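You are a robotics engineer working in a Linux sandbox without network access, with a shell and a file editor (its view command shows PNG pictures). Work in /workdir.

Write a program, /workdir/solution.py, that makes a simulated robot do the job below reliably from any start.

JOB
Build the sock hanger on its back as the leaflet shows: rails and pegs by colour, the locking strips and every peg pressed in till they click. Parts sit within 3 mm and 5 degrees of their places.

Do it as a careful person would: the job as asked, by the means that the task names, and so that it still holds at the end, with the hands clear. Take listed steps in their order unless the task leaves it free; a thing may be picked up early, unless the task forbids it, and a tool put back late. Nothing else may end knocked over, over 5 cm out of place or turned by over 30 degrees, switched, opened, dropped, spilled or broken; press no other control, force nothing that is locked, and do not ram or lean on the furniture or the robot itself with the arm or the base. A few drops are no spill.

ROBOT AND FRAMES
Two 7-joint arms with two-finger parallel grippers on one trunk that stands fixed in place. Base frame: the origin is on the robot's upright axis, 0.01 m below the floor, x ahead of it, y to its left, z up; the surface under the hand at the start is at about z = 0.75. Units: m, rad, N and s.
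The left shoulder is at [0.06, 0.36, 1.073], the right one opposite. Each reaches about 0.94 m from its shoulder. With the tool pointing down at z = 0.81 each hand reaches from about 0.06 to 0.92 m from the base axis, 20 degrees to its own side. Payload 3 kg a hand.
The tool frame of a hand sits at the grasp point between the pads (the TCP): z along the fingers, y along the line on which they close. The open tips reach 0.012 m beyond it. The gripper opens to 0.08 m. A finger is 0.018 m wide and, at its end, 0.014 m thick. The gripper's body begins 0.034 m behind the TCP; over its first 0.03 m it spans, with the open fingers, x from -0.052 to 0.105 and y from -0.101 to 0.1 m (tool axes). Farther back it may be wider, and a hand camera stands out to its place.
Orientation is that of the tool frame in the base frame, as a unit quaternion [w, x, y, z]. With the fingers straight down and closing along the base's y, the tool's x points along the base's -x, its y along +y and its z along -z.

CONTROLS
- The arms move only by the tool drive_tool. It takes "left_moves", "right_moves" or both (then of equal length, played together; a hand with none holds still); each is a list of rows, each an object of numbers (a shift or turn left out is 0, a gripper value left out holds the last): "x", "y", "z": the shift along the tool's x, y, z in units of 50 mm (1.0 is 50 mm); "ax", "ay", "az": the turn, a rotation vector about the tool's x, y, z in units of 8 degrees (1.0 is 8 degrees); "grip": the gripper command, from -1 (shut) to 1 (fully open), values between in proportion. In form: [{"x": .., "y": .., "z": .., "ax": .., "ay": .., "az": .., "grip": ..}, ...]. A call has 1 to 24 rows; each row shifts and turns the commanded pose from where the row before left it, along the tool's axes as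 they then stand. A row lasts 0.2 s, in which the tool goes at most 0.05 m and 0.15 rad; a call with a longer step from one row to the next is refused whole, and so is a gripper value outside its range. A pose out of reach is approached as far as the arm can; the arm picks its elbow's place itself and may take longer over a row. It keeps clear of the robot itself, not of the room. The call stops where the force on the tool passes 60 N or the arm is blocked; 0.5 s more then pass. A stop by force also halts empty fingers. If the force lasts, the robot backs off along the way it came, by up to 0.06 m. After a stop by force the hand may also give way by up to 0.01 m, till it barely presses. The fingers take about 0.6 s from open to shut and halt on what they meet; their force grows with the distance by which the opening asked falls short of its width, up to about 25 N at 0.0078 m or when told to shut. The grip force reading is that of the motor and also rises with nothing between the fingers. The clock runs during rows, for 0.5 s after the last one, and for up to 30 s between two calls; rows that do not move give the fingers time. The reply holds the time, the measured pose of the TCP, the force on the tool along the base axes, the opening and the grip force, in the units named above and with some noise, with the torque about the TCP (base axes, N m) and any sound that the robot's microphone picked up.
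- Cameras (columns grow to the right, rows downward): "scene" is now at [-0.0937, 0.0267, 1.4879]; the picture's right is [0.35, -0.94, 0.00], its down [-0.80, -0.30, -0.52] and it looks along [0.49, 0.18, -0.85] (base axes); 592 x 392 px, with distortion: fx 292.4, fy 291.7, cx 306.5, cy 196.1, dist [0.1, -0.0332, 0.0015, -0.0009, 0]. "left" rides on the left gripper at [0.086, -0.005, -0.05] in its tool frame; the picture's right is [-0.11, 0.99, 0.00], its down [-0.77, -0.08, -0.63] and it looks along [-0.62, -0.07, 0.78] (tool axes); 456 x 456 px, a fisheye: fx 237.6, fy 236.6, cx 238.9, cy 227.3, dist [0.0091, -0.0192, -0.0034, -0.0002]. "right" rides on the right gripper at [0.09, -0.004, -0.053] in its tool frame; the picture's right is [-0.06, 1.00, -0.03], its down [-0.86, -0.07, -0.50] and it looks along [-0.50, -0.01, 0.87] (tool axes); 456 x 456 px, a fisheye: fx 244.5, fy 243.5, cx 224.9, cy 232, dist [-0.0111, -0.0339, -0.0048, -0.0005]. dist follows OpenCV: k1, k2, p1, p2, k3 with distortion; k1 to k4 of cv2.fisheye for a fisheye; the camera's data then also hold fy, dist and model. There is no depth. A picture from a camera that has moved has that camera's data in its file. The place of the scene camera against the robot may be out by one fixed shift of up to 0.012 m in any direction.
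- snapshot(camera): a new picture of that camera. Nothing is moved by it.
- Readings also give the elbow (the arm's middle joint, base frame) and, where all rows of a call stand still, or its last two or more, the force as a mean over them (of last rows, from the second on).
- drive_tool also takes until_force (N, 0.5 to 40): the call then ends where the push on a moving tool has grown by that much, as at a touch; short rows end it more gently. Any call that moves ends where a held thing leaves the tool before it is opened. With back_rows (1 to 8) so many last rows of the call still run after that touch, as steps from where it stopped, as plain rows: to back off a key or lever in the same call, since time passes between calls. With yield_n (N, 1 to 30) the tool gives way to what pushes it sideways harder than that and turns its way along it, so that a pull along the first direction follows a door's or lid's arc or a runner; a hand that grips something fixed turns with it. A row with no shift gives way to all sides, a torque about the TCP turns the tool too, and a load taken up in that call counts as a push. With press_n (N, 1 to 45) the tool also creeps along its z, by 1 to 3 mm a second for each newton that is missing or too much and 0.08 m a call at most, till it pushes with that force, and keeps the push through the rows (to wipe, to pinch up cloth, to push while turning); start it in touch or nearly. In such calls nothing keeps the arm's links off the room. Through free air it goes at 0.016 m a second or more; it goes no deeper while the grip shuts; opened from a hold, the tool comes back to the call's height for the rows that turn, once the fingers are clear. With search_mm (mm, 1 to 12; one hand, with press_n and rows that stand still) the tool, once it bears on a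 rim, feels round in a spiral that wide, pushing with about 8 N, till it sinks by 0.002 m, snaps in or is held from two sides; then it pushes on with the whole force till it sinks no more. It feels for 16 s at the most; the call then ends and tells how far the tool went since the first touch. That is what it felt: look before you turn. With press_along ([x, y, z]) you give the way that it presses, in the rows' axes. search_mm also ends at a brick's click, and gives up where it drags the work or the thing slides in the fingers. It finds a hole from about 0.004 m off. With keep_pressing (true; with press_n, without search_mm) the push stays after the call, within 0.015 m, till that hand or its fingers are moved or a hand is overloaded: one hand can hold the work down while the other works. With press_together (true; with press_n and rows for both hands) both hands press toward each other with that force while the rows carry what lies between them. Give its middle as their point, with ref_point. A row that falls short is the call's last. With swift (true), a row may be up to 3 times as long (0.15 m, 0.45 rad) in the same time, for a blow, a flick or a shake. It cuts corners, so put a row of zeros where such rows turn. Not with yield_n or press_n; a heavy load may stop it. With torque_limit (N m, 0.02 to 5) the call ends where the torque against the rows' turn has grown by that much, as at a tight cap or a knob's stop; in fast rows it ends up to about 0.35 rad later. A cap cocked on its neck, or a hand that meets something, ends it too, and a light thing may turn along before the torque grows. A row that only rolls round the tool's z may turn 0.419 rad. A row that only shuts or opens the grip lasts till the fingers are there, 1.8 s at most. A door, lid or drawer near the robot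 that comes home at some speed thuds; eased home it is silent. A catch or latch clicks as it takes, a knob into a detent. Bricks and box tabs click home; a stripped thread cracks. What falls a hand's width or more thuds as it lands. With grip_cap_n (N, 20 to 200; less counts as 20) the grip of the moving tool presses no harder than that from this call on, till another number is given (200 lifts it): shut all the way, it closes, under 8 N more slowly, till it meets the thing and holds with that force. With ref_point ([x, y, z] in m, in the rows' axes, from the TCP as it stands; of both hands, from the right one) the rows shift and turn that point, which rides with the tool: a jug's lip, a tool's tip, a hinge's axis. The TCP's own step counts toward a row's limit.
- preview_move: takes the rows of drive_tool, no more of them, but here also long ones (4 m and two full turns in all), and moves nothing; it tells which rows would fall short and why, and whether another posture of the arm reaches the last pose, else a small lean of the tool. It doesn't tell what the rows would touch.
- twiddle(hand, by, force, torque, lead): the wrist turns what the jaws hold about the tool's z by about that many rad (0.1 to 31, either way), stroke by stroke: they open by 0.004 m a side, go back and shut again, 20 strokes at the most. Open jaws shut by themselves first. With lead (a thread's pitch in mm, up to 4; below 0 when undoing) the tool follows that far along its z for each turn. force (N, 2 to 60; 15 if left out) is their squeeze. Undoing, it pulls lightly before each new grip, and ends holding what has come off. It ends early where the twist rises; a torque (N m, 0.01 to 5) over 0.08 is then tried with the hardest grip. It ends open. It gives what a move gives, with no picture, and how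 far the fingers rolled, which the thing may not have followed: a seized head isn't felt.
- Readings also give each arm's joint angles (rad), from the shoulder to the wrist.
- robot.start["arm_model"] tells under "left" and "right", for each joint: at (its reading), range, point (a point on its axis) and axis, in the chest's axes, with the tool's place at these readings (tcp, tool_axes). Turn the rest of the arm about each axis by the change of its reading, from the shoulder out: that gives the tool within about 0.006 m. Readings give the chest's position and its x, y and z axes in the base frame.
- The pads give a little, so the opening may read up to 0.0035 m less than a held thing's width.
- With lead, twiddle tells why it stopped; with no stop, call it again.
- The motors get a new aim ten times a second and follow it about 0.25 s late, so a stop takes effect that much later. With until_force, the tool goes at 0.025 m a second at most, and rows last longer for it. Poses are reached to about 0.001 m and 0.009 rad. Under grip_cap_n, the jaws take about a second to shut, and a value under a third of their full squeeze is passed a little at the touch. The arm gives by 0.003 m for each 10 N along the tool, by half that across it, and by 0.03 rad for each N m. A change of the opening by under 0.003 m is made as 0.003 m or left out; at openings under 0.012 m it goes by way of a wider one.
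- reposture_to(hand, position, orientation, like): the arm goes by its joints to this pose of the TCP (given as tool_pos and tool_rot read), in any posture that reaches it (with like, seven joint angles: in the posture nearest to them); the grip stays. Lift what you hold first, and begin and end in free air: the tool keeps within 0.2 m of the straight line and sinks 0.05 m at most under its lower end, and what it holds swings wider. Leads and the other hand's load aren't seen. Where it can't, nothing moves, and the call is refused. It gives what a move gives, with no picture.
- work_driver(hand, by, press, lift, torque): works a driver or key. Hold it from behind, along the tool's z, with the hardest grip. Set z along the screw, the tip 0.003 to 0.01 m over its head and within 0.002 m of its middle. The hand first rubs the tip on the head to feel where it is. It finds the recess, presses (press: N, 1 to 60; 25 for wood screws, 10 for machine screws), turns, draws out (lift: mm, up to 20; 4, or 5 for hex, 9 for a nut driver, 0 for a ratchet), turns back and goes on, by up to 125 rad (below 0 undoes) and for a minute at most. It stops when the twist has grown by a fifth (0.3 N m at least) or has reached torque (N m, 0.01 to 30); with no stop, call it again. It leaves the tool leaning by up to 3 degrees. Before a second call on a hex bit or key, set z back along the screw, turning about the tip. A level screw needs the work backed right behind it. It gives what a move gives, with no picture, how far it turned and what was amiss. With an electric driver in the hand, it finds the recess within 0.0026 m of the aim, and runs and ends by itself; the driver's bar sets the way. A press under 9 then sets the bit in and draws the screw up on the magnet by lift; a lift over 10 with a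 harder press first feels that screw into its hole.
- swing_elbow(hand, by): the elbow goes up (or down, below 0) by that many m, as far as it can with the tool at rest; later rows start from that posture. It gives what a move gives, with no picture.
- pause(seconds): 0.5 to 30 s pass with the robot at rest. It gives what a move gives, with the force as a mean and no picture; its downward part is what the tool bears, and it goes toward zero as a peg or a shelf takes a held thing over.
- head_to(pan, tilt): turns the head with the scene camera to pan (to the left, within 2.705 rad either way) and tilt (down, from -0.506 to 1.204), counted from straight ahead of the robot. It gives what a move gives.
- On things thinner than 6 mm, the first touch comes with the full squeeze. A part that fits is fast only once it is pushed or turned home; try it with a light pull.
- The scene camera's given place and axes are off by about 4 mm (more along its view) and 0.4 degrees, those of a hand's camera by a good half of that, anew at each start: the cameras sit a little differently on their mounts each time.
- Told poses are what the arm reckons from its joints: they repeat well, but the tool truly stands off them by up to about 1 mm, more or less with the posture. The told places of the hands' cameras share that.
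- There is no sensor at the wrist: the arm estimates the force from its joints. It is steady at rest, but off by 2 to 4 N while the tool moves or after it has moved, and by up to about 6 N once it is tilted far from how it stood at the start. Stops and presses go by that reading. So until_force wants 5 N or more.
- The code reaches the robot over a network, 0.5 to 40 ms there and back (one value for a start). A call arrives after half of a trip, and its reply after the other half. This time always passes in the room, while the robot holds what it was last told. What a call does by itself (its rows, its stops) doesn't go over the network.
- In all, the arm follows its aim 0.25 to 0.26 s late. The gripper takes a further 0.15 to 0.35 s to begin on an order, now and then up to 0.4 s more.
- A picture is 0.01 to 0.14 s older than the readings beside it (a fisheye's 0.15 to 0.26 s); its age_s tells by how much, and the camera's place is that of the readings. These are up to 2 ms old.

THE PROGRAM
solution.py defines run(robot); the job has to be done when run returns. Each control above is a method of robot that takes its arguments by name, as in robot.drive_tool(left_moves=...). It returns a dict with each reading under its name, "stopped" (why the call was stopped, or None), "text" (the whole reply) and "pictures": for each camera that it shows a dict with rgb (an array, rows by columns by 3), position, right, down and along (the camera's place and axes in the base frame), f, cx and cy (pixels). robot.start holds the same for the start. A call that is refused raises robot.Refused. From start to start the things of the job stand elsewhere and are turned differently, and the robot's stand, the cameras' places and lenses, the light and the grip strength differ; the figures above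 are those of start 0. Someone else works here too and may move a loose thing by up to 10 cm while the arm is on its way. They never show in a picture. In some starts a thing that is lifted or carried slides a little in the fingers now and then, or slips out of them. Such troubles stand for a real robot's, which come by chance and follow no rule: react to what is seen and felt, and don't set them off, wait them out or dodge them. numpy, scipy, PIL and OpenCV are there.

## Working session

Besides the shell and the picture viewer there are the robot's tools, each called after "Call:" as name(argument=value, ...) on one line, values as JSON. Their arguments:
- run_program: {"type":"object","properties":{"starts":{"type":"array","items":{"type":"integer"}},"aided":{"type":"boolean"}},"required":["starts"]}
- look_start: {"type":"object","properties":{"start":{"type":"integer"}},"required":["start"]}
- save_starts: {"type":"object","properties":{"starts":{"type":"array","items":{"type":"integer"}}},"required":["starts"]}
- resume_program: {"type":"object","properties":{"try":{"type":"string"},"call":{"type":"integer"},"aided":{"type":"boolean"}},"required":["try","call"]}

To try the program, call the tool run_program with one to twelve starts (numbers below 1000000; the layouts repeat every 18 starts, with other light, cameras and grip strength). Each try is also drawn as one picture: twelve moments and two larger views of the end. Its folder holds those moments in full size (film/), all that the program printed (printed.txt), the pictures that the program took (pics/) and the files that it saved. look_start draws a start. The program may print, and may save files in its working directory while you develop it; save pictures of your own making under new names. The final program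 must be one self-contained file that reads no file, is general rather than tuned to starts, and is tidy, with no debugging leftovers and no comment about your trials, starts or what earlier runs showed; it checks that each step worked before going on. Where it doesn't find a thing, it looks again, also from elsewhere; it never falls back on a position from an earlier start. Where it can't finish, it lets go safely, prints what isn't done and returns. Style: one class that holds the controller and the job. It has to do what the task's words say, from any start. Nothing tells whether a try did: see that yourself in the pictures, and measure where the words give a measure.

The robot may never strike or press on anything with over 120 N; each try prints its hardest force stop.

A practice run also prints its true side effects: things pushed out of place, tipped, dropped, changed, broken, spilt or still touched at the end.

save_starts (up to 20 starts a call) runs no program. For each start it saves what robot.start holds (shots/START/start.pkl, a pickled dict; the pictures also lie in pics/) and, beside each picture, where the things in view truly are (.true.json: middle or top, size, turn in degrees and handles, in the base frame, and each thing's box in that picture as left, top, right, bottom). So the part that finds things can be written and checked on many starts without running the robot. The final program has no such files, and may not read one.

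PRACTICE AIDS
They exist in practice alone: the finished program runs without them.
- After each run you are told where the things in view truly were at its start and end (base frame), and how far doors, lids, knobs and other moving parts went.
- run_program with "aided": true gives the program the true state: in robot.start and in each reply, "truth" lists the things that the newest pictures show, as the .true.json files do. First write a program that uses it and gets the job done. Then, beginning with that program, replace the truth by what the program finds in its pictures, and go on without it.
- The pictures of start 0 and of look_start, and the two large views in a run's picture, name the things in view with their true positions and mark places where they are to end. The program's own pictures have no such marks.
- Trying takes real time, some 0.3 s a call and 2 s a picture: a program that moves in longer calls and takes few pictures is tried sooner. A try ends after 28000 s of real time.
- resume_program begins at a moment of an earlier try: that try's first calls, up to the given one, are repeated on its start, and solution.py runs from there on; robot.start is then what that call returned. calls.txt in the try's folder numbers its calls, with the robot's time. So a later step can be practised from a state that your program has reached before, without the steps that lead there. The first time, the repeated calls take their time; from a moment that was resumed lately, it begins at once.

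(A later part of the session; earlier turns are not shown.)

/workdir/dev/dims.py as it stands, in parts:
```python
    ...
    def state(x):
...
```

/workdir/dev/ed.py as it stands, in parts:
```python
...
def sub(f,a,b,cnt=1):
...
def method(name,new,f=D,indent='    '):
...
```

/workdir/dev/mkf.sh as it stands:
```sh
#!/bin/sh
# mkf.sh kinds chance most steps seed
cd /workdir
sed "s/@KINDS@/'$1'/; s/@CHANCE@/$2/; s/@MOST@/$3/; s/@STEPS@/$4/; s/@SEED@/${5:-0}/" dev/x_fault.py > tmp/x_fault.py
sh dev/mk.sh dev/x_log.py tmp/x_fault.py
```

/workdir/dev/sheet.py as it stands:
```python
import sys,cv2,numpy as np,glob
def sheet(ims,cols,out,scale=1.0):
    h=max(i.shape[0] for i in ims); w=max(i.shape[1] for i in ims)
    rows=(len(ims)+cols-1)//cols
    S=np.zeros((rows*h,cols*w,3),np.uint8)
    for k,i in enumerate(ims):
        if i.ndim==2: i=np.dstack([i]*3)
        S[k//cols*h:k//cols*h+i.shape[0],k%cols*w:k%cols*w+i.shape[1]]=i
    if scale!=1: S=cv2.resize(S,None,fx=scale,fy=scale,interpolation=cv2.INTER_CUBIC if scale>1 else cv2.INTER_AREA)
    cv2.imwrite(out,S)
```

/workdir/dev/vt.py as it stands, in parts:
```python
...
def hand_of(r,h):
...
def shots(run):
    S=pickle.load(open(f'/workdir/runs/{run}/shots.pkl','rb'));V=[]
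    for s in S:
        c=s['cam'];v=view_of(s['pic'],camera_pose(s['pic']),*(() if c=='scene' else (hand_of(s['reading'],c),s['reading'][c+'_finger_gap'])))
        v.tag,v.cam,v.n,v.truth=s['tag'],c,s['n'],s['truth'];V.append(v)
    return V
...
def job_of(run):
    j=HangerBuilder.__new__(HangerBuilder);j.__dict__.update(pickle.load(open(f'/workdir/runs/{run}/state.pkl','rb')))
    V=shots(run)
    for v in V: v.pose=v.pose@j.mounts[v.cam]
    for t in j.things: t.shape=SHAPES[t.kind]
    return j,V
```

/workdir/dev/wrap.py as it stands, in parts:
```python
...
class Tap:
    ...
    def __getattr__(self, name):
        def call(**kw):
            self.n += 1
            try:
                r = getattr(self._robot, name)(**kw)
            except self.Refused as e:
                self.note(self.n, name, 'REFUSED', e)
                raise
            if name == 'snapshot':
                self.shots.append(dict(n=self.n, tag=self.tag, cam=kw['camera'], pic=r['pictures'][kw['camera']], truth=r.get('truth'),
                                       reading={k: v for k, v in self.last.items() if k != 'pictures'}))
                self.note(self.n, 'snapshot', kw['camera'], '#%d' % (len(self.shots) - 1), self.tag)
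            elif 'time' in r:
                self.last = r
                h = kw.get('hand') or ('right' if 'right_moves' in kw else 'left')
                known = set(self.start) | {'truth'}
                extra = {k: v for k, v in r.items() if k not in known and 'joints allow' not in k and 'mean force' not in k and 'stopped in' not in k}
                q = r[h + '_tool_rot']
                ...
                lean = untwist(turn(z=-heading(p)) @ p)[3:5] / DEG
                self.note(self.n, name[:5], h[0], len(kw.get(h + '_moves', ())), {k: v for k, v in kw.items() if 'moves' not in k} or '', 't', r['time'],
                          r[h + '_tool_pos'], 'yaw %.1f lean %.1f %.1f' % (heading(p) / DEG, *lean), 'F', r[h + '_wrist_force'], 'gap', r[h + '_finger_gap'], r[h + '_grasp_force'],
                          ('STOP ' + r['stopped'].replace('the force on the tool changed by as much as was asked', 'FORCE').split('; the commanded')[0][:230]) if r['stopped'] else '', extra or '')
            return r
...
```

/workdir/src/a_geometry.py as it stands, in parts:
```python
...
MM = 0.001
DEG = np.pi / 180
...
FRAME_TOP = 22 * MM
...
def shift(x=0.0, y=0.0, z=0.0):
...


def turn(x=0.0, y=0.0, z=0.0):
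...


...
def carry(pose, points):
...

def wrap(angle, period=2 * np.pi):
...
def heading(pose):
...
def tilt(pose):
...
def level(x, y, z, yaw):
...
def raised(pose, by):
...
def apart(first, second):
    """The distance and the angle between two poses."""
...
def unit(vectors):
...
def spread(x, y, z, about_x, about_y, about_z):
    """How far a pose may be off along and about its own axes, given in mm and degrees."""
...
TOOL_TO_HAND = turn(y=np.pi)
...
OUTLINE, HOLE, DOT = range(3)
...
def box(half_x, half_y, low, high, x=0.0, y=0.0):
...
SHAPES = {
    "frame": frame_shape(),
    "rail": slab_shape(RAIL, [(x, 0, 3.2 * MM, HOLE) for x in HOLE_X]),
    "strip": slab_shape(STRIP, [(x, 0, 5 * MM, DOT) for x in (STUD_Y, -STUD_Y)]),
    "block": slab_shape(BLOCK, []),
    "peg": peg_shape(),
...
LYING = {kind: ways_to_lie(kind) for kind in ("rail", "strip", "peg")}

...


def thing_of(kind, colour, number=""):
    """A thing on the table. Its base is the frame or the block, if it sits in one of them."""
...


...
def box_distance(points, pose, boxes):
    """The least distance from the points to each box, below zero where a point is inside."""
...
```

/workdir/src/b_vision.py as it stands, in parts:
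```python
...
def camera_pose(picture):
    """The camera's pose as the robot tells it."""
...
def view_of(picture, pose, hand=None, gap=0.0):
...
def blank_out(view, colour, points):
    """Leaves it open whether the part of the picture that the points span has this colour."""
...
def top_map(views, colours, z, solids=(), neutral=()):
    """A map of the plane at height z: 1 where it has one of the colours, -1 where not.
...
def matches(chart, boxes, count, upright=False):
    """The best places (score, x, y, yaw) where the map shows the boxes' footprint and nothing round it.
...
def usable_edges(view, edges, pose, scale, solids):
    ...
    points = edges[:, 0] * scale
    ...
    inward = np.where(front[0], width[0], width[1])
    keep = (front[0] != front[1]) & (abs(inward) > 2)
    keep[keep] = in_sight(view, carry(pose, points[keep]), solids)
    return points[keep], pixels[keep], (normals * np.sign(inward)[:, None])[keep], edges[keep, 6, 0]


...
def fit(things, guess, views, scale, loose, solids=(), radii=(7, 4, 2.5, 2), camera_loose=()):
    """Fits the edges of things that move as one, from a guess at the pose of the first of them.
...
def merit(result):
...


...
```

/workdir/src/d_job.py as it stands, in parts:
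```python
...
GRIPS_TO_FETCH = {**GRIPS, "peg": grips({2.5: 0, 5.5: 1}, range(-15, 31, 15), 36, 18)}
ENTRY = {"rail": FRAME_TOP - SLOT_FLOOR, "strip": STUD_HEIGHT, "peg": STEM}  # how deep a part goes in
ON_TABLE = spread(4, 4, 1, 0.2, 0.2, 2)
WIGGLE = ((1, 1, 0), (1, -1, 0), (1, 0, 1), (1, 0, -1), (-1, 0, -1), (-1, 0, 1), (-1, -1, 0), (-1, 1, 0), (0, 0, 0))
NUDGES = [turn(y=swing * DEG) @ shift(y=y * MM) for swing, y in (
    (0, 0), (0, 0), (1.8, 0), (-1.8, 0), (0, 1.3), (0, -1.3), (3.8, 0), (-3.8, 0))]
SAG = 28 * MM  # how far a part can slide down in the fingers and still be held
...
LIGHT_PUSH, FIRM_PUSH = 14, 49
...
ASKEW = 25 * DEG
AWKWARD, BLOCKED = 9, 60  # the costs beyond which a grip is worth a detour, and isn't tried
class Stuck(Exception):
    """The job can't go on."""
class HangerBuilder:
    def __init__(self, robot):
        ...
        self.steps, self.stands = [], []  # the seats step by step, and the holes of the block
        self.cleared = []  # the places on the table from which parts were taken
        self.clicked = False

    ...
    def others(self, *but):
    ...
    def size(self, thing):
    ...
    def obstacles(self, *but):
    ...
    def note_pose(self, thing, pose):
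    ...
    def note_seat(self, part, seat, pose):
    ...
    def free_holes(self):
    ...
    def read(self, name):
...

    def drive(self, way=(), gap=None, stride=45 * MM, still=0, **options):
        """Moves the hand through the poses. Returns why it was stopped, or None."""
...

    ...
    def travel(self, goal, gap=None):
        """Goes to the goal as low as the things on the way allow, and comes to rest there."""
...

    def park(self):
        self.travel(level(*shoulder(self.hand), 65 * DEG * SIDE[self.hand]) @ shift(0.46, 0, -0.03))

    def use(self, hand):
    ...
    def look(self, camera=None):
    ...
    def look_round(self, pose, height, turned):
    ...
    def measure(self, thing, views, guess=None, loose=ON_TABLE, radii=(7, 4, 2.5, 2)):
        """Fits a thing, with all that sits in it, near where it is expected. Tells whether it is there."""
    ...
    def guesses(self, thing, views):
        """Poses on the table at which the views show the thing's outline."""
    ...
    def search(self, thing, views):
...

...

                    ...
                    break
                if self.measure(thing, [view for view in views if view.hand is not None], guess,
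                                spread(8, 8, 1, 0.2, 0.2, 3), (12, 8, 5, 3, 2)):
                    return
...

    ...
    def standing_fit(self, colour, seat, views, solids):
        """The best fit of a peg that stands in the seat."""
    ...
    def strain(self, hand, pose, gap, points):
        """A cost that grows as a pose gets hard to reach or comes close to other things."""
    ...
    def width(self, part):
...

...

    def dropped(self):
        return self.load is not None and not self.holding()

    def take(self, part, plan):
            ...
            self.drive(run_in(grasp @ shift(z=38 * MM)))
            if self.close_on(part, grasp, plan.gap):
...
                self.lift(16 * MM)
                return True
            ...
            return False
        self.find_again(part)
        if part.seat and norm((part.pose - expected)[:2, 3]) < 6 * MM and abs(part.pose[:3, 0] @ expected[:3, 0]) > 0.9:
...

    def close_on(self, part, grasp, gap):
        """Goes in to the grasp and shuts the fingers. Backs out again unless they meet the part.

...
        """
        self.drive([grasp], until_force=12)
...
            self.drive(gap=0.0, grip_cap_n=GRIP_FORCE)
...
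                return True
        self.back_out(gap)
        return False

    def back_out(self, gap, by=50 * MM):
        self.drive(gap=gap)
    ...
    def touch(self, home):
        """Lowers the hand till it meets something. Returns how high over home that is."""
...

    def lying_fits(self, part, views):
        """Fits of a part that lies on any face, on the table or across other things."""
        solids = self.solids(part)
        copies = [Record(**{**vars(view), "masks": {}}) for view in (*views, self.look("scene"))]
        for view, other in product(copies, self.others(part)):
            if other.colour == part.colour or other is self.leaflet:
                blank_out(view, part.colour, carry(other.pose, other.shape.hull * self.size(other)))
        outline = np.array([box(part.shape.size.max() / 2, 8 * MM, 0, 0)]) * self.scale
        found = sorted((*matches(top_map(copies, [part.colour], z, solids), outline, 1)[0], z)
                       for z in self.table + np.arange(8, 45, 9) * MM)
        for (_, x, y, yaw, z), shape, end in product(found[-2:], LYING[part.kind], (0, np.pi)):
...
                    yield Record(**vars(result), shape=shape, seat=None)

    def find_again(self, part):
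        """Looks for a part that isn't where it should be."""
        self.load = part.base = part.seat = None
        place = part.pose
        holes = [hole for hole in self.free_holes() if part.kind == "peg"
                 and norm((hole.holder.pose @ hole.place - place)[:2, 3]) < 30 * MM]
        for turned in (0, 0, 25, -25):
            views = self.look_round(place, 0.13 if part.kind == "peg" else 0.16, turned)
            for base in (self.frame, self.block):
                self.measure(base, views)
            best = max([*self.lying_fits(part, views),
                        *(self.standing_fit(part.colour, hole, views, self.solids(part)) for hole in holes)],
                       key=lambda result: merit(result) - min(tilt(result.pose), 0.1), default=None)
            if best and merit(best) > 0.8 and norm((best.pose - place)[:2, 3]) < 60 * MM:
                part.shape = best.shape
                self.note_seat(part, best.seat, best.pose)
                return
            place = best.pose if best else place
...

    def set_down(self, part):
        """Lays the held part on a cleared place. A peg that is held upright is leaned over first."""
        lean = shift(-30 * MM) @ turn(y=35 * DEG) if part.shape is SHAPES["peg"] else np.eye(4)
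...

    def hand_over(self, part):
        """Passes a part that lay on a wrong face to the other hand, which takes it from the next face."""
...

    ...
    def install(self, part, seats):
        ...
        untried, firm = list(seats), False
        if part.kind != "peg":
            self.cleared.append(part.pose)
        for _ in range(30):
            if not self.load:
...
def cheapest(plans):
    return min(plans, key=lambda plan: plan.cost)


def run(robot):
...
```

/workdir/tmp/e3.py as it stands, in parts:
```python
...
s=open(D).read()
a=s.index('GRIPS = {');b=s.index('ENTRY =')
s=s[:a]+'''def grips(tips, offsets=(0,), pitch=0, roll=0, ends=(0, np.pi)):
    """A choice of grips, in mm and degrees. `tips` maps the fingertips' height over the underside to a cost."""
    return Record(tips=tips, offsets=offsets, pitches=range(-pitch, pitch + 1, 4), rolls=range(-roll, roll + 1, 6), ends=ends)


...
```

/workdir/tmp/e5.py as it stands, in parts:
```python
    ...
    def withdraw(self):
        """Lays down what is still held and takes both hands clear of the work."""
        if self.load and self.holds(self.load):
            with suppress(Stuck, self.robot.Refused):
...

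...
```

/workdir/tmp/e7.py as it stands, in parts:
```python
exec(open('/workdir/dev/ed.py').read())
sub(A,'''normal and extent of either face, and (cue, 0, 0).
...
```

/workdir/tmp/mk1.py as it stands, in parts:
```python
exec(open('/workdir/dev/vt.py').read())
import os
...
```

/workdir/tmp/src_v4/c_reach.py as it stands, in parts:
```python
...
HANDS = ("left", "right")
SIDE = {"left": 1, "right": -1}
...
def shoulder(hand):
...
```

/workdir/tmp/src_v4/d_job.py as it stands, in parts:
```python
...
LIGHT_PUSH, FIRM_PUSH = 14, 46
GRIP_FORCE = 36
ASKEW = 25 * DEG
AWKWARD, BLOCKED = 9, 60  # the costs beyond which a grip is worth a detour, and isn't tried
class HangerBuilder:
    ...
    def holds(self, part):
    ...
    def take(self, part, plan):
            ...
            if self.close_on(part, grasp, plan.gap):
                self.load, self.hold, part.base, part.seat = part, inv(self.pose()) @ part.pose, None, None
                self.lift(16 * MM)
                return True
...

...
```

```bash
cd /workdir && cat > tmp/e8.py <<'EOF'
exec(open('/workdir/dev/ed.py').read())
sub(A,'''def thing_of(''','''def squared(hold, height):
    """A part's pose in the hand once the pads have centred it and turned it parallel to them."""
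    along, across = unit(hold[:3, 0] * (1, 0, 1)), (0, np.sign(hold[1, 1]), 0)
    pose = shift(*carry(hold, (0, 0, height / 2)) * (1, 0, 1))
    pose[:3, :3] = np.c_[along, across, np.cross(along, across)]
    return pose @ shift(z=-height / 2)


def thing_of(''')
sub(B,'''    return result.share + result.support
''','''    return result.share + result.support + result.marked
''')
method('holds','''
    def holding(self):
        return self.read("finger_gap") > 2.5 * MM and self.read("grasp_force") > 8
''')
sub(D,'self.holds(self.load)','self.holding()',0)
for p in ('part','peg','bar'): sub(D,'self.holds(%s)'%p,'self.holding()',0)
sub(D,'''                self.load, self.hold, part.base, part.seat = part, inv(self.pose()) @ part.pose, None, None
''','''                self.load, part.base, part.seat = part, None, None
''')
method('close_on','''
    def close_on(self, part, grasp, gap):
        """Goes in to the grasp and shuts the fingers. Backs out again unless they meet the part.

        The width that they meet settles on which face a fallen part lies.
        """
        self.drive([grasp], until_force=12)
        if apart(self.pose(), grasp)[0] < 4 * MM:
            self.drive(gap=0.0, grip_cap_n=GRIP_FORCE)
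            faces = [part.shape] + [shape for shape in LYING[part.kind] if shape.righted and part.shape.righted]
            misfits = [abs(self.read("finger_gap") + PAD_GIVE - shape.size[1] * self.scale) for shape in faces]
            if self.holding() and min(misfits) < 2 * MM:
                part.shape = faces[np.argmin(misfits)]
                self.hold = squared(inv(self.pose()) @ part.pose, part.shape.size[2] * self.scale)
                return True
        self.back_out(gap)
        return False
''')
sub(D,'GRIP_FORCE = 36\n','GRIP_FORCE, PAD_GIVE = 36, 0.4 * MM\n')
method('lying_fits','''
    def lying_fits(self, part, views):
        """Fits of a part that lies on any face, on the table or across other things."""
        solids = self.solids(part)
        copies = [Record(**{**vars(view), "masks": {}}) for view in (*views, self.look("scene"))]
        for view, other in product(copies, self.others(part)):
            if other.colour == part.colour or other is self.leaflet:
                blank_out(view, part.colour, carry(other.pose, other.shape.hull * self.size(other)))
        outline = np.array([box(part.shape.size.max() / 2, 8 * MM, 0, 0)]) * self.scale
        found = sorted((*matches(top_map(copies, [part.colour], z, solids), outline, 1)[0], z)
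                       for z in self.table + np.arange(8, 45, 9) * MM)
        for (_, x, y, yaw, z), shape, end in product(found[-2:], LYING[part.kind], (0, np.pi)):
            lying = [Record(**{**vars(part), "shape": shape})]
            starts = [(level(x, y, self.table, yaw + end), spread(6, 6, 0.7, 0.3, 0.3, 8))]
            starts += [(level(x, y, z, yaw + end) @ turn(y=slope * DEG) @ shift(z=-shape.size[2] / 2),
                        spread(6, 6, 6, play, play, 8)) for slope, play in ((0, 0.3), (0, 6), (9, 6), (-9, 6))]
            for guess, loose in starts:
                result = fit(lying, guess, views, self.scale, loose, solids, (12, 8, 5, 3, 2, 2))
                heights = carry(result.pose, np.outer((-0.5, 0.5), (shape.size[0], 0, 0)))[:, 2] - self.table
                propped = heights.min() > -4 * MM and heights.max() > 5 * MM and tilt(result.pose) < 40 * DEG
                if propped or guess is starts[0][0]:
                    yield Record(**vars(result), shape=shape, seat=None)
''')
EOF
python3 tmp/e8.py; cat > tmp/lf.py <<'EOF'
exec(open('/workdir/dev/vt.py').read())
def trial(run,i,name):
    j,V=job_of(run)
    part=next(t for t in j.things if t.name==name)
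    vs=V[i:i+3];assert V[i+3].cam=='scene',(run,i);j.look=lambda c:V[i+3]
    j.things=[j.frame,j.block,j.leaflet,part]+[t for t in j.things if t.kind=='peg' and t is not part]
    part.base=None
    for t in vs[1].truth+vs[0].truth:
        if 'frame' in t['name']: j.frame.pose=level(*t['centre'][:2],j.table,(t['yaw']+90)*DEG)
    j.measure(j.frame,vs)
    best={}
    for r in j.lying_fits(part,vs):
        f=[s is r.shape for s in LYING[part.kind]].index(True);m=merit(r)-min(tilt(r.pose),.1)
        if f==2 and part.kind!='peg': f=1
        if f==1 and part.kind!='peg' and (r.pose@inv(r.shape.side))[:2,2].sum()<0: f=2
        if f not in best or m>best[f][0]: best[f]=(m,r)
    T=[t for v in V[i:i+4] for t in v.truth if t['name']==name]
    print(run[-2:],i,'true',T and (T[0]['tilt'],),' | '.join('f%d %.2f mk%.2f t%.0f z%.0f'%(f,m,r.marked,tilt(r.pose)/DEG,(r.pose[2,3]-j.table)*1e3) for f,(m,r) in sorted(best.items(),key=lambda a:-a[1][0])),flush=True)
from multiprocessing import Pool
cases=[('026_start72',23,'yellow rail'),('026_start72',33,'green rail'),('026_start73',23,'green rail'),('026_start73',32,'yellow rail'),('026_start73',41,'blue rail'),('026_start73',46,'blue rail'),('026_start73',51,'blue rail'),('026_start73',56,'blue rail'),
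('026_start74',23,'green rail'),('026_start74',47,'blue rail'),('026_start74',56,'pink rail'),('026_start74',65,'yellow rail'),('026_start74',70,'yellow rail'),('026_start75',23,'yellow rail'),('026_start75',37,'yellow rail'),('026_start75',61,'green rail'),('026_start75',81,'green rail')]
with Pool(4) as p: p.starmap(trial,cases)
EOF
nproc; time python3 tmp/lf.py | sort
```

```text
2
Still running in the background as job /tmp/bash_jobs.1000/af35a55f3146 (pid 7080).
```

```bash
cd /workdir && ps aux | grep lf.py | head -8; kill -- -$(cat /tmp/bash_jobs.1000/af35a55f3146/pid); sleep 1; sed -i 's/^with Pool(4).*/for c in cases[int(sys.argv[1]):int(sys.argv[2])]: t0=time.time();trial(*c);print("   %.0f s"%(time.time()-t0))/' tmp/lf.py; OMP_NUM_THREADS=1 OPENBLAS_NUM_THREADS=1 timeout 300 python3 tmp/lf.py 0 2
```

```text
agent     7444  0.0  0.0   4320  2608 ?        S    05:27   0:00 grep lf.pyTraceback (most recent call last):
  File "/workdir/tmp/lf.py", line 22, in <module>
    for c in cases[int(sys.argv[1]):int(sys.argv[2])]: t0=time.time();trial(*c);print("   %.0f s"%(time.time()-t0))
                                                                      ~~~~~^^^^
  File "/workdir/tmp/lf.py", line 5, in trial
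    vs=V[i:i+3];assert V[i+3].cam=='scene',(run,i);j.look=lambda c:V[i+3]
                       ^^^^^^^^^^^^^^^^^^^
AssertionError: ('026_start72', 23)
```

```bash
cd /workdir && cat > dev/lost.py <<'EOF'
exec(open('/workdir/dev/vt.py').read())
# lost.py run n... : saves the views of the nth looks for a lost part into tmp/lost/
import os;os.makedirs('/workdir/tmp/lost',exist_ok=True)
run=sys.argv[1];S=pickle.load(open(f'/workdir/runs/{run}/shots.pkl','rb'))
I=[i for i,s in enumerate(S) if s['cam']=='scene' and s['tag'].startswith('lost') and S[i-1]['cam']!='scene']
for k in map(int,sys.argv[2:]):
    pickle.dump((run,S[I[k]-3:I[k]+1]),open(f'/workdir/tmp/lost/{run}_{k:02d}.pkl','wb'))
EOF
python3 dev/lost.py 026_start72 0 1; python3 dev/lost.py 026_start73 0 1 2 3 4 5; python3 dev/lost.py 026_start74 0 4 5 6 7; python3 dev/lost.py 026_start75 0 1 4 5 9; python3 dev/lost.py 025_start58 0
cat > tmp/lf.py <<'EOF'
exec(open('/workdir/dev/vt.py').read())
for f in sorted(glob.glob('/workdir/tmp/lost/*%s*.pkl'%(sys.argv[1] if len(sys.argv)>1 else ''))):
    run,S=pickle.load(open(f,'rb'));t0=time.time()
    j=HangerBuilder.__new__(HangerBuilder);j.__dict__.update(pickle.load(open(f'/workdir/runs/{run}/state.pkl','rb')))
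    for t in j.things: t.shape=SHAPES[t.kind]
    V=[view_of(s['pic'],camera_pose(s['pic'])@j.mounts[s['cam']],*(() if s['cam']=='scene' else (hand_of(s['reading'],s['cam']),s['reading'][s['cam']+'_finger_gap']))) for s in S]
    part=next(t for t in j.things if t.name==S[0]['tag'][5:]);vs=V[:3];j.look=lambda c:V[3]
    j.things=[j.frame,j.block,j.leaflet,part]+[t for t in j.things if t.kind=='peg' and t is not part]
    part.base=None;T=[t for s in S for t in s['truth']]
    for t in T:
        if 'frame' in t['name']: j.note_pose(j.frame,level(*t['centre'][:2],j.table,heading(j.frame.pose)+wrap((t['yaw']+90)*DEG-heading(j.frame.pose),np.pi)))
    j.measure(j.frame,vs)
    best={}
    for r in j.lying_fits(part,vs):
        k=[s is r.shape for s in LYING[part.kind]].index(True);m=merit(r)-min(tilt(r.pose),.1)
        if k in (1,2) and part.kind!='peg': k=1+((r.pose@inv(r.shape.side))[:2,2].sum()<0)
        if k not in best or m>best[k][0]: best[k]=(m,r)
    print(f[-9:-4],'true',[t['tilt'] for t in T if t['name']==part.name][:1],' | '.join('f%d %.2f mk%.2f t%.0f z%.0f'%(k,m,r.marked,tilt(r.pose)/DEG,(r.pose[2,3]-j.table)*1e3) for k,(m,r) in sorted(best.items(),key=lambda a:-a[1][0])),'%.0fs'%(time.time()-t0),flush=True)
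EOF
OMP_NUM_THREADS=1 OPENBLAS_NUM_THREADS=1 timeout 550 python3 tmp/lf.py
```

```text
58_00 true [] f1 1.43 mk0.00 t0 z2 | f0 0.69 mk0.00 t0 z-0 15s
72_00 true [2] f0 2.64 mk0.71 t2 z26 | f3 1.13 mk-0.15 t2 z26 | f1 0.85 mk-0.18 t2 z25 | f2 0.85 mk-0.19 t2 z25 20s
72_01 true [90] f2 1.37 mk-0.18 t0 z-0 | f1 1.33 mk-0.19 t0 z-0 | f3 0.66 mk-0.22 t0 z1 | f0 0.63 mk-0.24 t0 z1 20s
73_00 true [0] f0 2.30 mk0.67 t0 z8 | f3 1.57 mk0.68 t15 z20 | f2 1.36 mk-0.11 t3 z6 | f1 1.26 mk-0.17 t3 z6 21s
73_01 true [0] f0 2.39 mk0.65 t1 z7 | f3 1.62 mk0.63 t20 z19 | f2 1.39 mk-0.07 t0 z4 | f1 1.31 mk-0.10 t0 z4 21s
73_02 true [171] f1 1.27 mk-0.17 t8 z11 | f2 1.26 mk-0.17 t8 z11 | f3 0.78 mk-0.24 t9 z12 | f0 0.78 mk-0.24 t9 z12 20s
73_03 true [169] f1 0.98 mk-0.13 t10 z14 | f2 0.91 mk-0.18 t10 z15 | f3 0.73 mk-0.24 t10 z15 | f0 0.73 mk-0.24 t10 z15 19s
73_04 true [180] f2 1.14 mk0.02 t0 z-2 | f1 0.81 mk-0.15 t0 z-2 | f3 0.76 mk-0.24 t0 z-2 | f0 0.76 mk-0.24 t0 z-2 20s
73_05 true [180] f2 0.93 mk0.01 t0 z-1 | f3 0.83 mk-0.23 t0 z-2 | f0 0.82 mk-0.23 t0 z-2 | f1 0.72 mk-0.13 t0 z-2 20s
74_00 true [0] f0 2.26 mk0.71 t0 z-0 | f3 1.87 mk0.71 t2 z13 | f2 0.83 mk-0.15 t0 z-1 | f1 0.79 mk-0.16 t0 z-1 19s
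74_04 true [79] f1 0.72 mk-0.17 t0 z12 | f2 0.66 mk-0.14 t9 z13 | f3 0.40 mk-0.24 t1 z11 | f0 0.40 mk-0.24 t1 z11 18s
74_05 true [16] f0 2.49 mk0.69 t13 z17 | f3 1.12 mk-0.07 t13 z17 | f2 1.02 mk-0.08 t12 z15 | f1 0.95 mk-0.15 t12 z15 19s
74_06 true [169] f2 1.23 mk-0.08 t17 z9 | f3 1.06 mk-0.16 t10 z10 | f1 1.03 mk-0.22 t16 z9 | f0 0.94 mk-0.24 t9 z10 19s
74_07 true [85] f2 1.52 mk-0.06 t8 z11 | f1 1.45 mk-0.08 t8 z12 | f3 0.87 mk-0.23 t5 z8 | f0 0.83 mk-0.23 t5 z8 19s
75_00 true [90] f1 1.37 mk-0.16 t1 z19 | f2 1.32 mk-0.17 t1 z19 | f3 0.74 mk-0.24 t0 z20 | f0 0.74 mk-0.24 t0 z20 20s
75_01 true [] f2 1.27 mk-0.11 t0 z-3 | f1 1.09 mk-0.17 t0 z-2 | f3 1.01 mk-0.24 t0 z-0 | f0 1.01 mk-0.24 t0 z-0 20s
75_04 true [0] f0 2.63 mk0.70 t0 z21 | f3 1.31 mk0.46 t11 z30 | f2 1.13 mk-0.11 t1 z21 | f1 1.06 mk-0.16 t1 z21 20s
75_05 true [] f2 0.86 mk-0.14 t0 z3 | f1 0.84 mk-0.15 t0 z3 | f3 0.83 mk-0.24 t0 z4 | f0 0.82 mk-0.24 t0 z4 20s
75_09 true [180] f1 0.98 mk-0.03 t0 z2 | f2 0.82 mk-0.14 t0 z2 | f3 0.73 mk-0.24 t0 z-0 | f0 0.72 mk-0.24 t0 z-0 21s
```

```bash
cd /workdir && cat > tmp/e9.py <<'EOF'
exec(open('/workdir/dev/ed.py').read())
sub(B,'''    keep = (front[0] != front[1]) & (abs(inward) > 2)
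''','''    keep = (front[0] != front[1]) & (abs(inward) > 2) & (front[0] | (edges[:, 6, 0] == OUTLINE))
''')
sub(D,'''        for (_, x, y, yaw, z), shape, end in product(found[-2:], LYING[part.kind], (0, np.pi)):
''','''        ends = (0, np.pi) if part.kind == "peg" else (0,)
        for (_, x, y, yaw, z), shape, end in product(found[-2:], LYING[part.kind], ends):
''')
EOF
python3 tmp/e9.py; OMP_NUM_THREADS=1 OPENBLAS_NUM_THREADS=1 timeout 550 python3 tmp/lf.py
```

```text
58_00 true [] f1 1.43 mk0.00 t0 z2 | f0 0.69 mk0.00 t0 z-0 15s
72_00 true [2] f0 2.64 mk0.71 t2 z26 | f3 1.94 mk0.00 t2 z26 | f1 0.97 mk-0.13 t2 z25 | f2 0.95 mk-0.14 t2 z25 16s
72_01 true [90] f1 1.80 mk0.00 t0 z-0 | f2 1.38 mk-0.18 t0 z-0 | f3 0.98 mk0.00 t0 z1 | f0 0.63 mk-0.24 t0 z1 16s
73_00 true [0] f0 2.30 mk0.67 t0 z8 | f3 1.68 mk0.00 t0 z9 | f2 1.54 mk0.00 t2 z6 | f1 1.31 mk-0.16 t3 z6 17s
73_01 true [0] f0 2.39 mk0.65 t1 z7 | f3 1.70 mk0.00 t2 z8 | f2 1.69 mk0.06 t0 z5 | f1 1.41 mk-0.06 t0 z4 17s
73_02 true [171] f2 1.68 mk0.00 t8 z11 | f3 1.59 mk0.00 t9 z12 | f1 1.27 mk-0.17 t8 z11 | f0 0.78 mk-0.24 t9 z12 17s
73_03 true [169] f3 1.48 mk0.00 t10 z15 | f1 1.35 mk0.04 t10 z14 | f2 0.96 mk-0.16 t10 z15 | f0 0.73 mk-0.24 t10 z15 18s
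73_04 true [180] f3 1.44 mk0.00 t0 z-2 | f1 1.14 mk0.00 t0 z-2 | f2 1.08 mk-0.03 t1 z-2 | f0 0.76 mk-0.24 t0 z-2 17s
73_05 true [180] f3 1.65 mk0.00 t0 z-2 | f1 0.96 mk0.00 t0 z-2 | f2 0.89 mk-0.01 t0 z-1 | f0 0.82 mk-0.23 t0 z-2 18s
74_00 true [0] f0 2.26 mk0.71 t0 z-0 | f3 1.31 mk0.00 t0 z-0 | f1 0.96 mk-0.02 t0 z-1 | f2 0.86 mk-0.12 t0 z-1 16s
74_04 true [79] f2 0.96 mk0.06 t9 z13 | f3 0.85 mk0.00 t1 z11 | f1 0.77 mk-0.12 t0 z11 | f0 0.40 mk-0.24 t1 z11 16s
74_05 true [16] f0 2.49 mk0.69 t13 z17 | f3 1.77 mk0.00 t13 z17 | f2 1.17 mk0.00 t11 z15 | f1 0.98 mk-0.12 t12 z15 17s
74_06 true [169] f3 1.77 mk0.00 t9 z10 | f1 1.70 mk0.00 t16 z9 | f2 1.23 mk-0.08 t17 z9 | f0 0.94 mk-0.24 t9 z10 16s
74_07 true [85] f3 1.61 mk0.00 t5 z8 | f2 1.59 mk0.00 t8 z11 | f1 1.59 mk0.00 t8 z11 | f0 0.83 mk-0.23 t5 z8 18s
75_00 true [90] f2 1.85 mk0.00 t1 z19 | f1 1.39 mk-0.16 t1 z19 | f3 1.26 mk0.00 t0 z20 | f0 0.74 mk-0.24 t0 z20 18s
75_01 true [] f3 1.96 mk0.00 t0 z-0 | f1 1.51 mk0.00 t0 z-2 | f2 1.27 mk-0.11 t0 z-3 | f0 1.01 mk-0.24 t0 z-0 18s
75_04 true [0] f0 2.63 mk0.70 t0 z21 | f3 1.90 mk0.00 t0 z22 | f2 1.40 mk0.00 t1 z21 | f1 1.11 mk-0.15 t1 z21 17s
75_05 true [] f3 1.63 mk0.00 t0 z4 | f1 0.98 mk-0.07 t0 z3 | f2 0.93 mk-0.11 t0 z3 | f0 0.82 mk-0.24 t0 z4 17s
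75_09 true [180] f3 1.36 mk0.00 t0 z-0 | f1 1.10 mk0.03 t0 z2 | f2 0.99 mk-0.06 t0 z2 | f0 0.72 mk-0.24 t0 z-0 18s
```

```bash
cd /workdir && cat > tmp/e10.py <<'EOF'
exec(open('/workdir/dev/ed.py').read())
sub(D,'''        self.cleared = []  # the places on the table from which parts were taken
''','')
sub(D,'''        if part.kind != "peg":
            self.cleared.append(part.pose)
''','')
sub(D,'''    def park(self):
''','''    def unwind(self):
        """Brings the elbow back over the arm, with the hand high over the table."""
        high = level(*shoulder(self.hand), -25 * DEG * SIDE[self.hand]) @ shift(0.42, 0, -0.01)
        self.travel(high)
        quaternion = Rotation.from_matrix((high @ TOOL_TO_HAND)[:3, :3]).as_quat()
        with suppress(self.robot.Refused):
            self.reading = self.robot.reposture_to(
                hand=self.hand, position=high[:3, 3].tolist(), orientation=np.roll(quaternion, 1).tolist(),
                like=[float(heading(high)), -0.4, 0.0, 2.5, 0.0, 1.0, 0.0])

    def park(self):
''')
method('find_again','''
    def find_again(self, part):
        """Looks for a part that isn't where it should be, and for what it may have shifted."""
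        self.load = part.base = part.seat = None
        place = part.pose
        holes = [hole for hole in self.free_holes() if part.kind == "peg"
                 and norm((hole.holder.pose @ hole.place - place)[:2, 3]) < 30 * MM]
        for turned in (0, 0, 25, -25):
            views = self.look_round(place, 0.13 if part.kind == "peg" else 0.16, turned)
            for other in self.others(part, self.leaflet, self.tin):
                if not other.base and apart(other.pose, place)[0] < 0.2 and not self.measure(other, views):
                    any(self.measure(other, views, guess, *ROUGHLY) for guess in self.guesses(other, views))
            best = max([*self.lying_fits(part, views),
                        *(self.standing_fit(part.colour, hole, views, self.solids(part)) for hole in holes)],
                       key=lambda result: merit(result) - min(tilt(result.pose), 0.1), default=None)
            if best and merit(best) > 0.8 and norm((best.pose - place)[:2, 3]) < 60 * MM:
                part.shape = best.shape
                self.note_seat(part, best.seat, best.pose)
                return
            place = best.pose if best else place
        raise Stuck(f"the {part.name} is nowhere to be seen")
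''')
sub(D,'''                if self.measure(thing, [view for view in views if view.hand is not None], guess,
                                spread(8, 8, 1, 0.2, 0.2, 3), (12, 8, 5, 3, 2)):''','''                if self.measure(thing, [view for view in views if view.hand is not None], guess, *ROUGHLY):''')
sub(D,'''ON_TABLE = spread(4, 4, 1, 0.2, 0.2, 2)
''','''ON_TABLE = spread(4, 4, 1, 0.2, 0.2, 2)
ROUGHLY = spread(8, 8, 1, 0.2, 0.2, 3), (12, 8, 5, 3, 2)
''')
method('set_down','''
    def free_places(self, part):
        """Where the part can lie: on the stretch of table that the kit takes up, or across the frame."""
        x, y = (self.frame.pose - self.block.pose)[:2, 3]
        stretch, half = level(*self.frame.pose[:3, 3], np.arctan2(y, x)), part.shape.size.max() * self.scale / 2
        places = [stretch @ level(x * MM, y * MM, 0, yaw * DEG)
                  for x, y, yaw in product(range(-330, 451, 30), range(-140, 141, 70), range(0, 360, 45))
                  if abs(y) * MM + half * abs(np.sin(yaw * DEG)) < 0.17]
        if part.kind != "peg":
            places += [self.frame.pose @ level(0, 0, FRAME_TOP * self.scale, yaw + np.pi / 2 * (part.kind == "strip"))
                       @ shift(y=y * MM * self.scale) for y, yaw in product(RESTS[part.kind], (0, np.pi))]
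        points, needed = self.obstacles(part), np.array([box(half + 15 * MM, 22 * MM, 2 * MM, 0.3)])
        return [place for place in places if box_distance(points, place, needed)[0] > 0]

    def set_down(self, part):
        """Lays the held part where it is easy to take up. A peg that is held upright is leaned over first."""
        lean = shift(-30 * MM) @ turn(y=35 * DEG) if part.shape is SHAPES["peg"] else np.eye(4)
        points, gap = self.obstacles(part), self.width(part) + 18 * MM
        plans = []
        for place in self.free_places(part):
            home, near = place @ lean @ inv(self.hold), points[norm(points - place[:3, 3], axis=1) < 0.24]
            again = sum(min(self.strain(hand, place @ shift(z=15 * MM), gap, near), AWKWARD / 2) for hand in HANDS)
            plans.append(Record(cost=self.strain(self.hand, home, gap, near) + again, home=home))
        plan = cheapest(plans)
        if plan.cost > 2 * AWKWARD:
            raise Stuck(f"there is no room to lay the {part.name} down")
        self.travel(raised(plan.home, SAG))
        self.touch(plan.home)
        self.load = None
        self.back_out(gap)
''')
sub(D,'''ENTRY = {''','''RESTS = {"rail": (0, 128, -128), "strip": (0, 45, -45)}  # where a bar can lie across the frame, in mm
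ENTRY = {''')
method('hand_over','''
    def present(self, part):
        """Holds the part up between the arms. Returns the other hand's grasp on the face that comes next."""
        giving = inv(part.shape.righted.side) @ part.shape.side @ inv(self.hold)
        if part.kind == "peg":
            taking = level(0, 0, 41 * MM * self.scale + 12 * MM, np.pi * (giving[0, 2] < -0.5))
        else:
            taking = level(carry(giving, (82 * MM, 0, 0))[0], 0, 15 * MM, np.pi * (giving[0, 0] > 0))
        meeting, side = shift(0.45, 0, self.table + 0.2), SIDE[self.hand]
        meeting[:3, :3] = Rotation.align_vectors([(0, side, 1), (0, -side, 1)],
                                                 [giving[:3, 2], taking[:3, 2]])[0].as_matrix()
        self.travel(meeting @ giving)
        return self.pose() @ inv(giving) @ taking

    def hand_over(self, part):
        """Passes a part that lay on a wrong face to the other hand, a quarter turn nearer to upright.

        Where a bar doesn't show that hand its top, the opposite face is offered instead.
        """
        giver, taker = sorted(HANDS, key=lambda hand: hand != self.hand)
        hold, wide, passed = self.hold, self.width(part) + 20 * MM, False
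        sides = [part.shape] + [shape for shape in LYING[part.kind]
                                if shape is not part.shape and shape.righted is part.shape.righted and part.kind != "peg"]
        for lying in sides:
            part.shape = lying
            grasp = self.present(part)
            if not self.holding():
                break
            part.shape, part.pose = lying.righted, part.pose @ inv(lying.side) @ lying.righted.side
            self.hand, self.load, gap = taker, None, self.width(part) + 16 * MM
            self.travel(grasp @ shift(z=0.12), gap)
            if len(sides) == 1 or fit([part], part.pose, [self.look()], self.scale, spread(4, 4, 3, 2, 2, 3)).marked > 0.1:
                passed = self.close_on(part, grasp, gap)
            if passed:
                self.hand = giver
                self.back_out(wide, 0.12)
            self.unwind()
            self.use(taker if passed else giver)
            self.load = part
            if passed:
                break
            self.hold, part.shape = hold, lying
        self.unwind()
        return passed
''')
EOF
python3 tmp/e10.py; grep -n "def cheapest" -A2 src/d_job.py; sed -i 's/    return min(plans, key=lambda plan: plan.cost)/    return min(plans, key=lambda plan: plan.cost, default=Record(cost=np.inf))/' src/d_job.py
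python3 - <<'EOF'
f='/workdir/dev/wrap.py'
s=open(f).read()
s=s.replace("{k: v for k, v in kw.items() if 'moves' not in k} or ''","{k: v for k, v in kw.items() if 'moves' not in k and name != 'reposture_to'} or ''")
s=s.replace("r[h + '_grasp_force'],\n","r[h + '_grasp_force'], *(['J', np.round(r[h + '_joint angles'], 1).tolist()] if r[h + '_tool_pos'][2] > 0.93 and self.n > 50 else []),\n")
open(f,'w').write(s)
f='/workdir/dev/x_fault.py'
s=open(f).read()
s=s.replace("""    def drive(self, way""","""    def find_again(self, part):
        self.lost = getattr(self, 'lost', []) + [part.name]
        if self.lost.count(part.name) > 5: raise Stuck('too many looks')
        super().find_again(part)
    def drive(self, way""")
open(f,'w').write(s)
EOF
sh dev/mkf.sh "rail strip" 0.8 6 2
```

```text
812:def cheapest(plans):
813-    return min(plans, key=lambda plan: plan.cost)
814-
1662 solution.py
```

```bash
cd /workdir && sed -i 's/high = level(\*shoulder(self.hand), -25 \* DEG/high = level(*shoulder(self.hand), 10 * DEG/' src/d_job.py && sh dev/mkf.sh "rail strip" 0.8 6 2 && rm -f runs/026_*/shots.pkl && df -h /workdir | tail -1
```

```text
1662 solution.py
/dev/vda        252G  5.0G   77G   7% /
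```

Call:
run_program(starts=[72,73,74,75], aided=true)

```text
start 72: the program ran to its end; ended at 778 s after 329 calls; force stops 0; side effects: none; picture: runs/027_start72/film.png
truly, at the start (base frame, m): hanger frame middle [0.444, 0.271, 0.764], turned -76.0 degrees; blue rail middle [0.282, 0.266, 0.757], turned 6.0 degrees; yellow rail middle [0.416, 0.62, 0.757], turned -85.0 degrees; green rail middle [0.393, 0.782, 0.757], turned 108.0 degrees; pink rail middle [0.311, 0.468, 0.757], turned -82.0 degrees; blue swivel peg middle [0.411, -0.103, 0.795], turned 29.0 degrees; blue swivel peg middle [0.468, -0.09, 0.795], turned 70.0 degrees; blue swivel peg middle [0.514, -0.025, 0.795], turned -180.0 degrees; yellow swivel peg middle [0.537, -0.129, 0.795], turned 77.0 degrees; yellow swivel peg middle [0.388, 0.001, 0.795], turned 52.0 degrees; yellow swivel peg middle [0.445, 0.014, 0.795], turned -91.0 degrees; green swivel peg middle [0.502, 0.027, 0.795], turned 25.0 degrees; green swivel peg middle [0.456, -0.038, 0.795], turned 104.0 degrees; green swivel peg middle [0.525, -0.077, 0.795], turned -5.0 degrees; pink swivel peg middle [0.399, -0.051, 0.795], turned -168.0 degrees; pink swivel peg middle [0.422, -0.155, 0.795], turned 166.0 degrees
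truly, at the end (base frame, m): hanger frame middle [0.447, 0.272, 0.764], turned -75.0 degrees; blue rail middle [0.418, 0.384, 0.765], turned -75.0 degrees; yellow rail middle [0.437, 0.309, 0.765], turned 105.0 degrees; green rail middle [0.456, 0.235, 0.765], turned 105.0 degrees; pink rail middle [0.475, 0.16, 0.765], turned -75.0 degrees; blue swivel peg middle [0.411, -0.103, 0.795], turned 29.0 degrees; blue swivel peg middle [0.468, -0.09, 0.795], turned 70.0 degrees; blue swivel peg middle [0.514, -0.025, 0.795], turned -180.0 degrees; yellow swivel peg middle [0.537, -0.129, 0.795], turned 77.0 degrees; yellow swivel peg middle [0.388, 0.001, 0.795], turned 52.0 degrees; yellow swivel peg middle [0.445, 0.014, 0.795], turned -91.0 degrees; green swivel peg middle [0.502, 0.027, 0.795], turned 25.0 degrees; green swivel peg middle [0.456, -0.038, 0.795], turned 104.0 degrees; green swivel peg middle [0.525, -0.077, 0.795], turned -5.0 degrees; pink swivel peg middle [0.399, -0.051, 0.795], turned -168.0 degrees; pink swivel peg middle [0.422, -0.155, 0.795], turned 166.0 degrees
The sock hanger is built.
s1.064 G37  gRl<OUT@54><DROP@56>(LOST@56)(face 0 t0 z-0)lw. yRl<DROP@92>(LOST@92)(face 1 t0 z0)l(down@105)(LOST@109)(face 2 t0 z24)lH(h 0 -2 p0). bRr. pRl<DROP@189>(LOST@189)(face 2 t0 z23)lH(down@224){slid@226 -0 -3 t3}(LOST@229)(face 0 t0 z23)r. oSl<OUT@264><DROP@266>(LOST@266)(face 0 t12 z20)l! oSl<DROP@295>(LOST@295)(face 0 t0 z0)l.P! tilts

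start 73: the program ran to its end; ended at 631 s after 282 calls; force stops 0; side effects: none; picture: runs/027_start73/film.png
truly, at the start (base frame, m): hanger frame middle [0.561, 0.07, 0.763], turned -83.0 degrees; blue rail middle [0.7, 0.14, 0.756], turned -1.0 degrees; yellow rail middle [0.43, 0.105, 0.756], turned -176.0 degrees; green rail middle [0.667, 0.524, 0.756], turned -46.0 degrees; pink rail middle [0.57, 0.326, 0.756], turned -98.0 degrees; blue swivel peg middle [0.714, -0.176, 0.791], turned 82.0 degrees; blue swivel peg middle [0.6, -0.147, 0.791], turned -168.0 degrees; blue swivel peg middle [0.539, -0.223, 0.791], turned 63.0 degrees; yellow swivel peg middle [0.57, -0.185, 0.791], turned 65.0 degrees; yellow swivel peg middle [0.672, -0.143, 0.791], turned 117.0 degrees; yellow swivel peg middle [0.683, -0.214, 0.791], turned 147.0 degrees; green swivel peg middle [0.642, -0.181, 0.791], turned 86.0 degrees; green swivel peg middle [0.611, -0.219, 0.791], turned 176.0 degrees; green swivel peg middle [0.623, -0.29, 0.791], turned -58.0 degrees; pink swivel peg middle [0.63, -0.11, 0.791], turned -147.0 degrees; pink swivel peg middle [0.653, -0.252, 0.791], turned -165.0 degrees
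truly, at the end (base frame, m): hanger frame middle [0.564, 0.071, 0.763], turned -83.0 degrees; blue rail middle [0.55, 0.175, 0.764], turned -83.0 degrees; yellow rail middle [0.559, 0.106, 0.764], turned -83.0 degrees; green rail middle [0.568, 0.037, 0.764], turned -83.0 degrees; pink rail middle [0.576, -0.033, 0.764], turned 97.0 degrees; blue swivel peg middle [0.714, -0.176, 0.791], turned 82.0 degrees; blue swivel peg middle [0.6, -0.147, 0.791], turned -168.0 degrees; blue swivel peg middle [0.539, -0.223, 0.791], turned 63.0 degrees; yellow swivel peg middle [0.57, -0.185, 0.791], turned 65.0 degrees; yellow swivel peg middle [0.672, -0.143, 0.791], turned 117.0 degrees; yellow swivel peg middle [0.683, -0.214, 0.791], turned 147.0 degrees; green swivel peg middle [0.642, -0.181, 0.791], turned 86.0 degrees; green swivel peg middle [0.611, -0.219, 0.791], turned 176.0 degrees; green swivel peg middle [0.623, -0.29, 0.791], turned -58.0 degrees; pink swivel peg middle [0.63, -0.11, 0.791], turned -147.0 degrees; pink swivel peg middle [0.653, -0.252, 0.791], turned -165.0 degrees
The sock hanger is built.
s0.970 G48  gRl<DROP@55>(LOST@55)(face 0 t5 z14){kick@68 z0 t4}l. yRl<DROP@90>(LOST@90)(face 0 t5 z14){kick@103 z-1 t5}l. bRl<DROP@124>(LOST@124)(face 2 t5 z18)lH. pRl<DROP@175>(LOST@175)(face 2 t0 z21)lHw. oSl.P! oSl<DROP@254>(LOST@254)(face 0 t0 z0)l! tilts

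start 74: the program ran to its end; ended at 731 s after 324 calls; force stops 0; side effects: none; picture: runs/027_start74/film.png
truly, at the start (base frame, m): hanger frame middle [0.671, 0.154, 0.753], turned 88.0 degrees; blue rail middle [0.62, 0.418, 0.747], turned 109.0 degrees; yellow rail middle [0.831, 0.146, 0.747], turned 2.0 degrees; green rail middle [0.594, 0.489, 0.747], turned -84.0 degrees; pink rail middle [0.504, 0.189, 0.747], turned -166.0 degrees; blue swivel peg middle [0.566, -0.205, 0.783], turned -54.0 degrees; blue swivel peg middle [0.536, -0.245, 0.783], turned 131.0 degrees; blue swivel peg middle [0.641, -0.197, 0.783], turned -123.0 degrees; yellow swivel peg middle [0.491, -0.213, 0.783], turned -73.0 degrees; yellow swivel peg middle [0.521, -0.172, 0.783], turned -57.0 degrees; yellow swivel peg middle [0.596, -0.164, 0.783], turned 164.0 degrees; green swivel peg middle [0.551, -0.131, 0.783], turned 67.0 degrees; green swivel peg middle [0.581, -0.09, 0.783], turned -88.0 degrees; green swivel peg middle [0.625, -0.123, 0.783], turned 30.0 degrees; pink swivel peg middle [0.67, -0.156, 0.783], turned 117.0 degrees; pink swivel peg middle [0.611, -0.237, 0.783], turned -11.0 degrees
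truly, at the end (base frame, m): hanger frame middle [0.675, 0.154, 0.753], turned 88.0 degrees; blue rail middle [0.67, 0.045, 0.755], turned 88.0 degrees; yellow rail middle [0.673, 0.117, 0.755], turned -93.0 degrees; green rail middle [0.676, 0.19, 0.755], turned -92.0 degrees; pink rail middle [0.679, 0.263, 0.755], turned -92.0 degrees; blue swivel peg middle [0.566, -0.205, 0.783], turned -54.0 degrees; blue swivel peg middle [0.536, -0.245, 0.783], turned 131.0 degrees; blue swivel peg middle [0.641, -0.197, 0.783], turned -123.0 degrees; yellow swivel peg middle [0.491, -0.213, 0.783], turned -73.0 degrees; yellow swivel peg middle [0.521, -0.172, 0.783], turned -57.0 degrees; yellow swivel peg middle [0.596, -0.164, 0.783], turned 164.0 degrees; green swivel peg middle [0.551, -0.131, 0.783], turned 67.0 degrees; green swivel peg middle [0.581, -0.09, 0.783], turned -88.0 degrees; green swivel peg middle [0.625, -0.123, 0.783], turned 30.0 degrees; pink swivel peg middle [0.67, -0.156, 0.783], turned 117.0 degrees; pink swivel peg middle [0.611, -0.237, 0.783], turned -11.0 degrees
The sock hanger is built.
s1.008 G34  gRl<thud@54><DROP@55>(LOST@55)(face 0 t0 z-0)lw. bRl<DROP@91>(LOST@91)(face 3 t0 z-0)(LOST@100)(face 3 t4 z5)?lHH(down@142)(LOST@147)(face 0 t0 z22)l. pRl<DROP@183>(LOST@183)(face 0 t13 z13){kick@196 z-1 t16}l. yRl<DROP@217>(LOST@217)(face 3 t9 z16)lH. oSl<DROP@269>(LOST@269)(face 0 t0 z0)l! oSl.P! tilts

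start 75: the program ran to its end; ended at 675 s after 292 calls; force stops 0; side effects: none; picture: runs/027_start75/film.png
truly, at the start (base frame, m): hanger frame middle [0.477, 0.004, 0.754], turned 88.0 degrees; blue rail middle [0.501, 0.206, 0.747], turned -81.0 degrees; yellow rail middle [0.436, 0.292, 0.747], turned -95.0 degrees; green rail middle [0.48, 0.38, 0.747], turned -102.0 degrees; pink rail middle [0.625, -0.015, 0.747], turned -7.0 degrees; blue swivel peg middle [0.566, -0.378, 0.781], turned 137.0 degrees; blue swivel peg middle [0.492, -0.247, 0.781], turned 106.0 degrees; blue swivel peg middle [0.609, -0.323, 0.781], turned -129.0 degrees; yellow swivel peg middle [0.499, -0.293, 0.781], turned -44.0 degrees; yellow swivel peg middle [0.601, -0.276, 0.781], turned -82.0 degrees; yellow swivel peg middle [0.55, -0.285, 0.781], turned 77.0 degrees; green swivel peg middle [0.558, -0.331, 0.781], turned -81.0 degrees; green swivel peg middle [0.617, -0.369, 0.781], turned 107.0 degrees; green swivel peg middle [0.543, -0.239, 0.781], turned 61.0 degrees; pink swivel peg middle [0.594, -0.23, 0.781], turned 71.0 degrees; pink swivel peg middle [0.507, -0.34, 0.781], turned -132.0 degrees
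truly, at the end (base frame, m): hanger frame middle [0.48, 0.004, 0.754], turned 88.0 degrees; blue rail middle [0.477, -0.097, 0.755], turned -92.0 degrees; yellow rail middle [0.479, -0.03, 0.755], turned -92.0 degrees; green rail middle [0.482, 0.038, 0.755], turned 88.0 degrees; pink rail middle [0.484, 0.105, 0.755], turned -92.0 degrees; blue swivel peg middle [0.566, -0.378, 0.781], turned 137.0 degrees; blue swivel peg middle [0.492, -0.247, 0.781], turned 106.0 degrees; blue swivel peg middle [0.609, -0.323, 0.781], turned -129.0 degrees; yellow swivel peg middle [0.499, -0.293, 0.781], turned -44.0 degrees; yellow swivel peg middle [0.601, -0.276, 0.781], turned -82.0 degrees; yellow swivel peg middle [0.55, -0.285, 0.781], turned 77.0 degrees; green swivel peg middle [0.558, -0.331, 0.781], turned -81.0 degrees; green swivel peg middle [0.617, -0.369, 0.781], turned 107.0 degrees; green swivel peg middle [0.543, -0.239, 0.781], turned 61.0 degrees; pink swivel peg middle [0.594, -0.23, 0.781], turned 71.0 degrees; pink swivel peg middle [0.507, -0.34, 0.781], turned -132.0 degrees
The sock hanger is built.
s0.941 G49  yRl<DROP@55>(LOST@55)(face 0 t1 z20)l. gRl<DROP@90>(LOST@90)(face 2 t0 z1)lH(h 0 -2 p0). bRr. pRr<DROP@163>(LOST@163)(face 0 t15 z14){kick@176 z1 t20}rw. oSr<DROP@200>(LOST@200)(face 3 t0 z-0)rHH.P! oSl! tilts
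```

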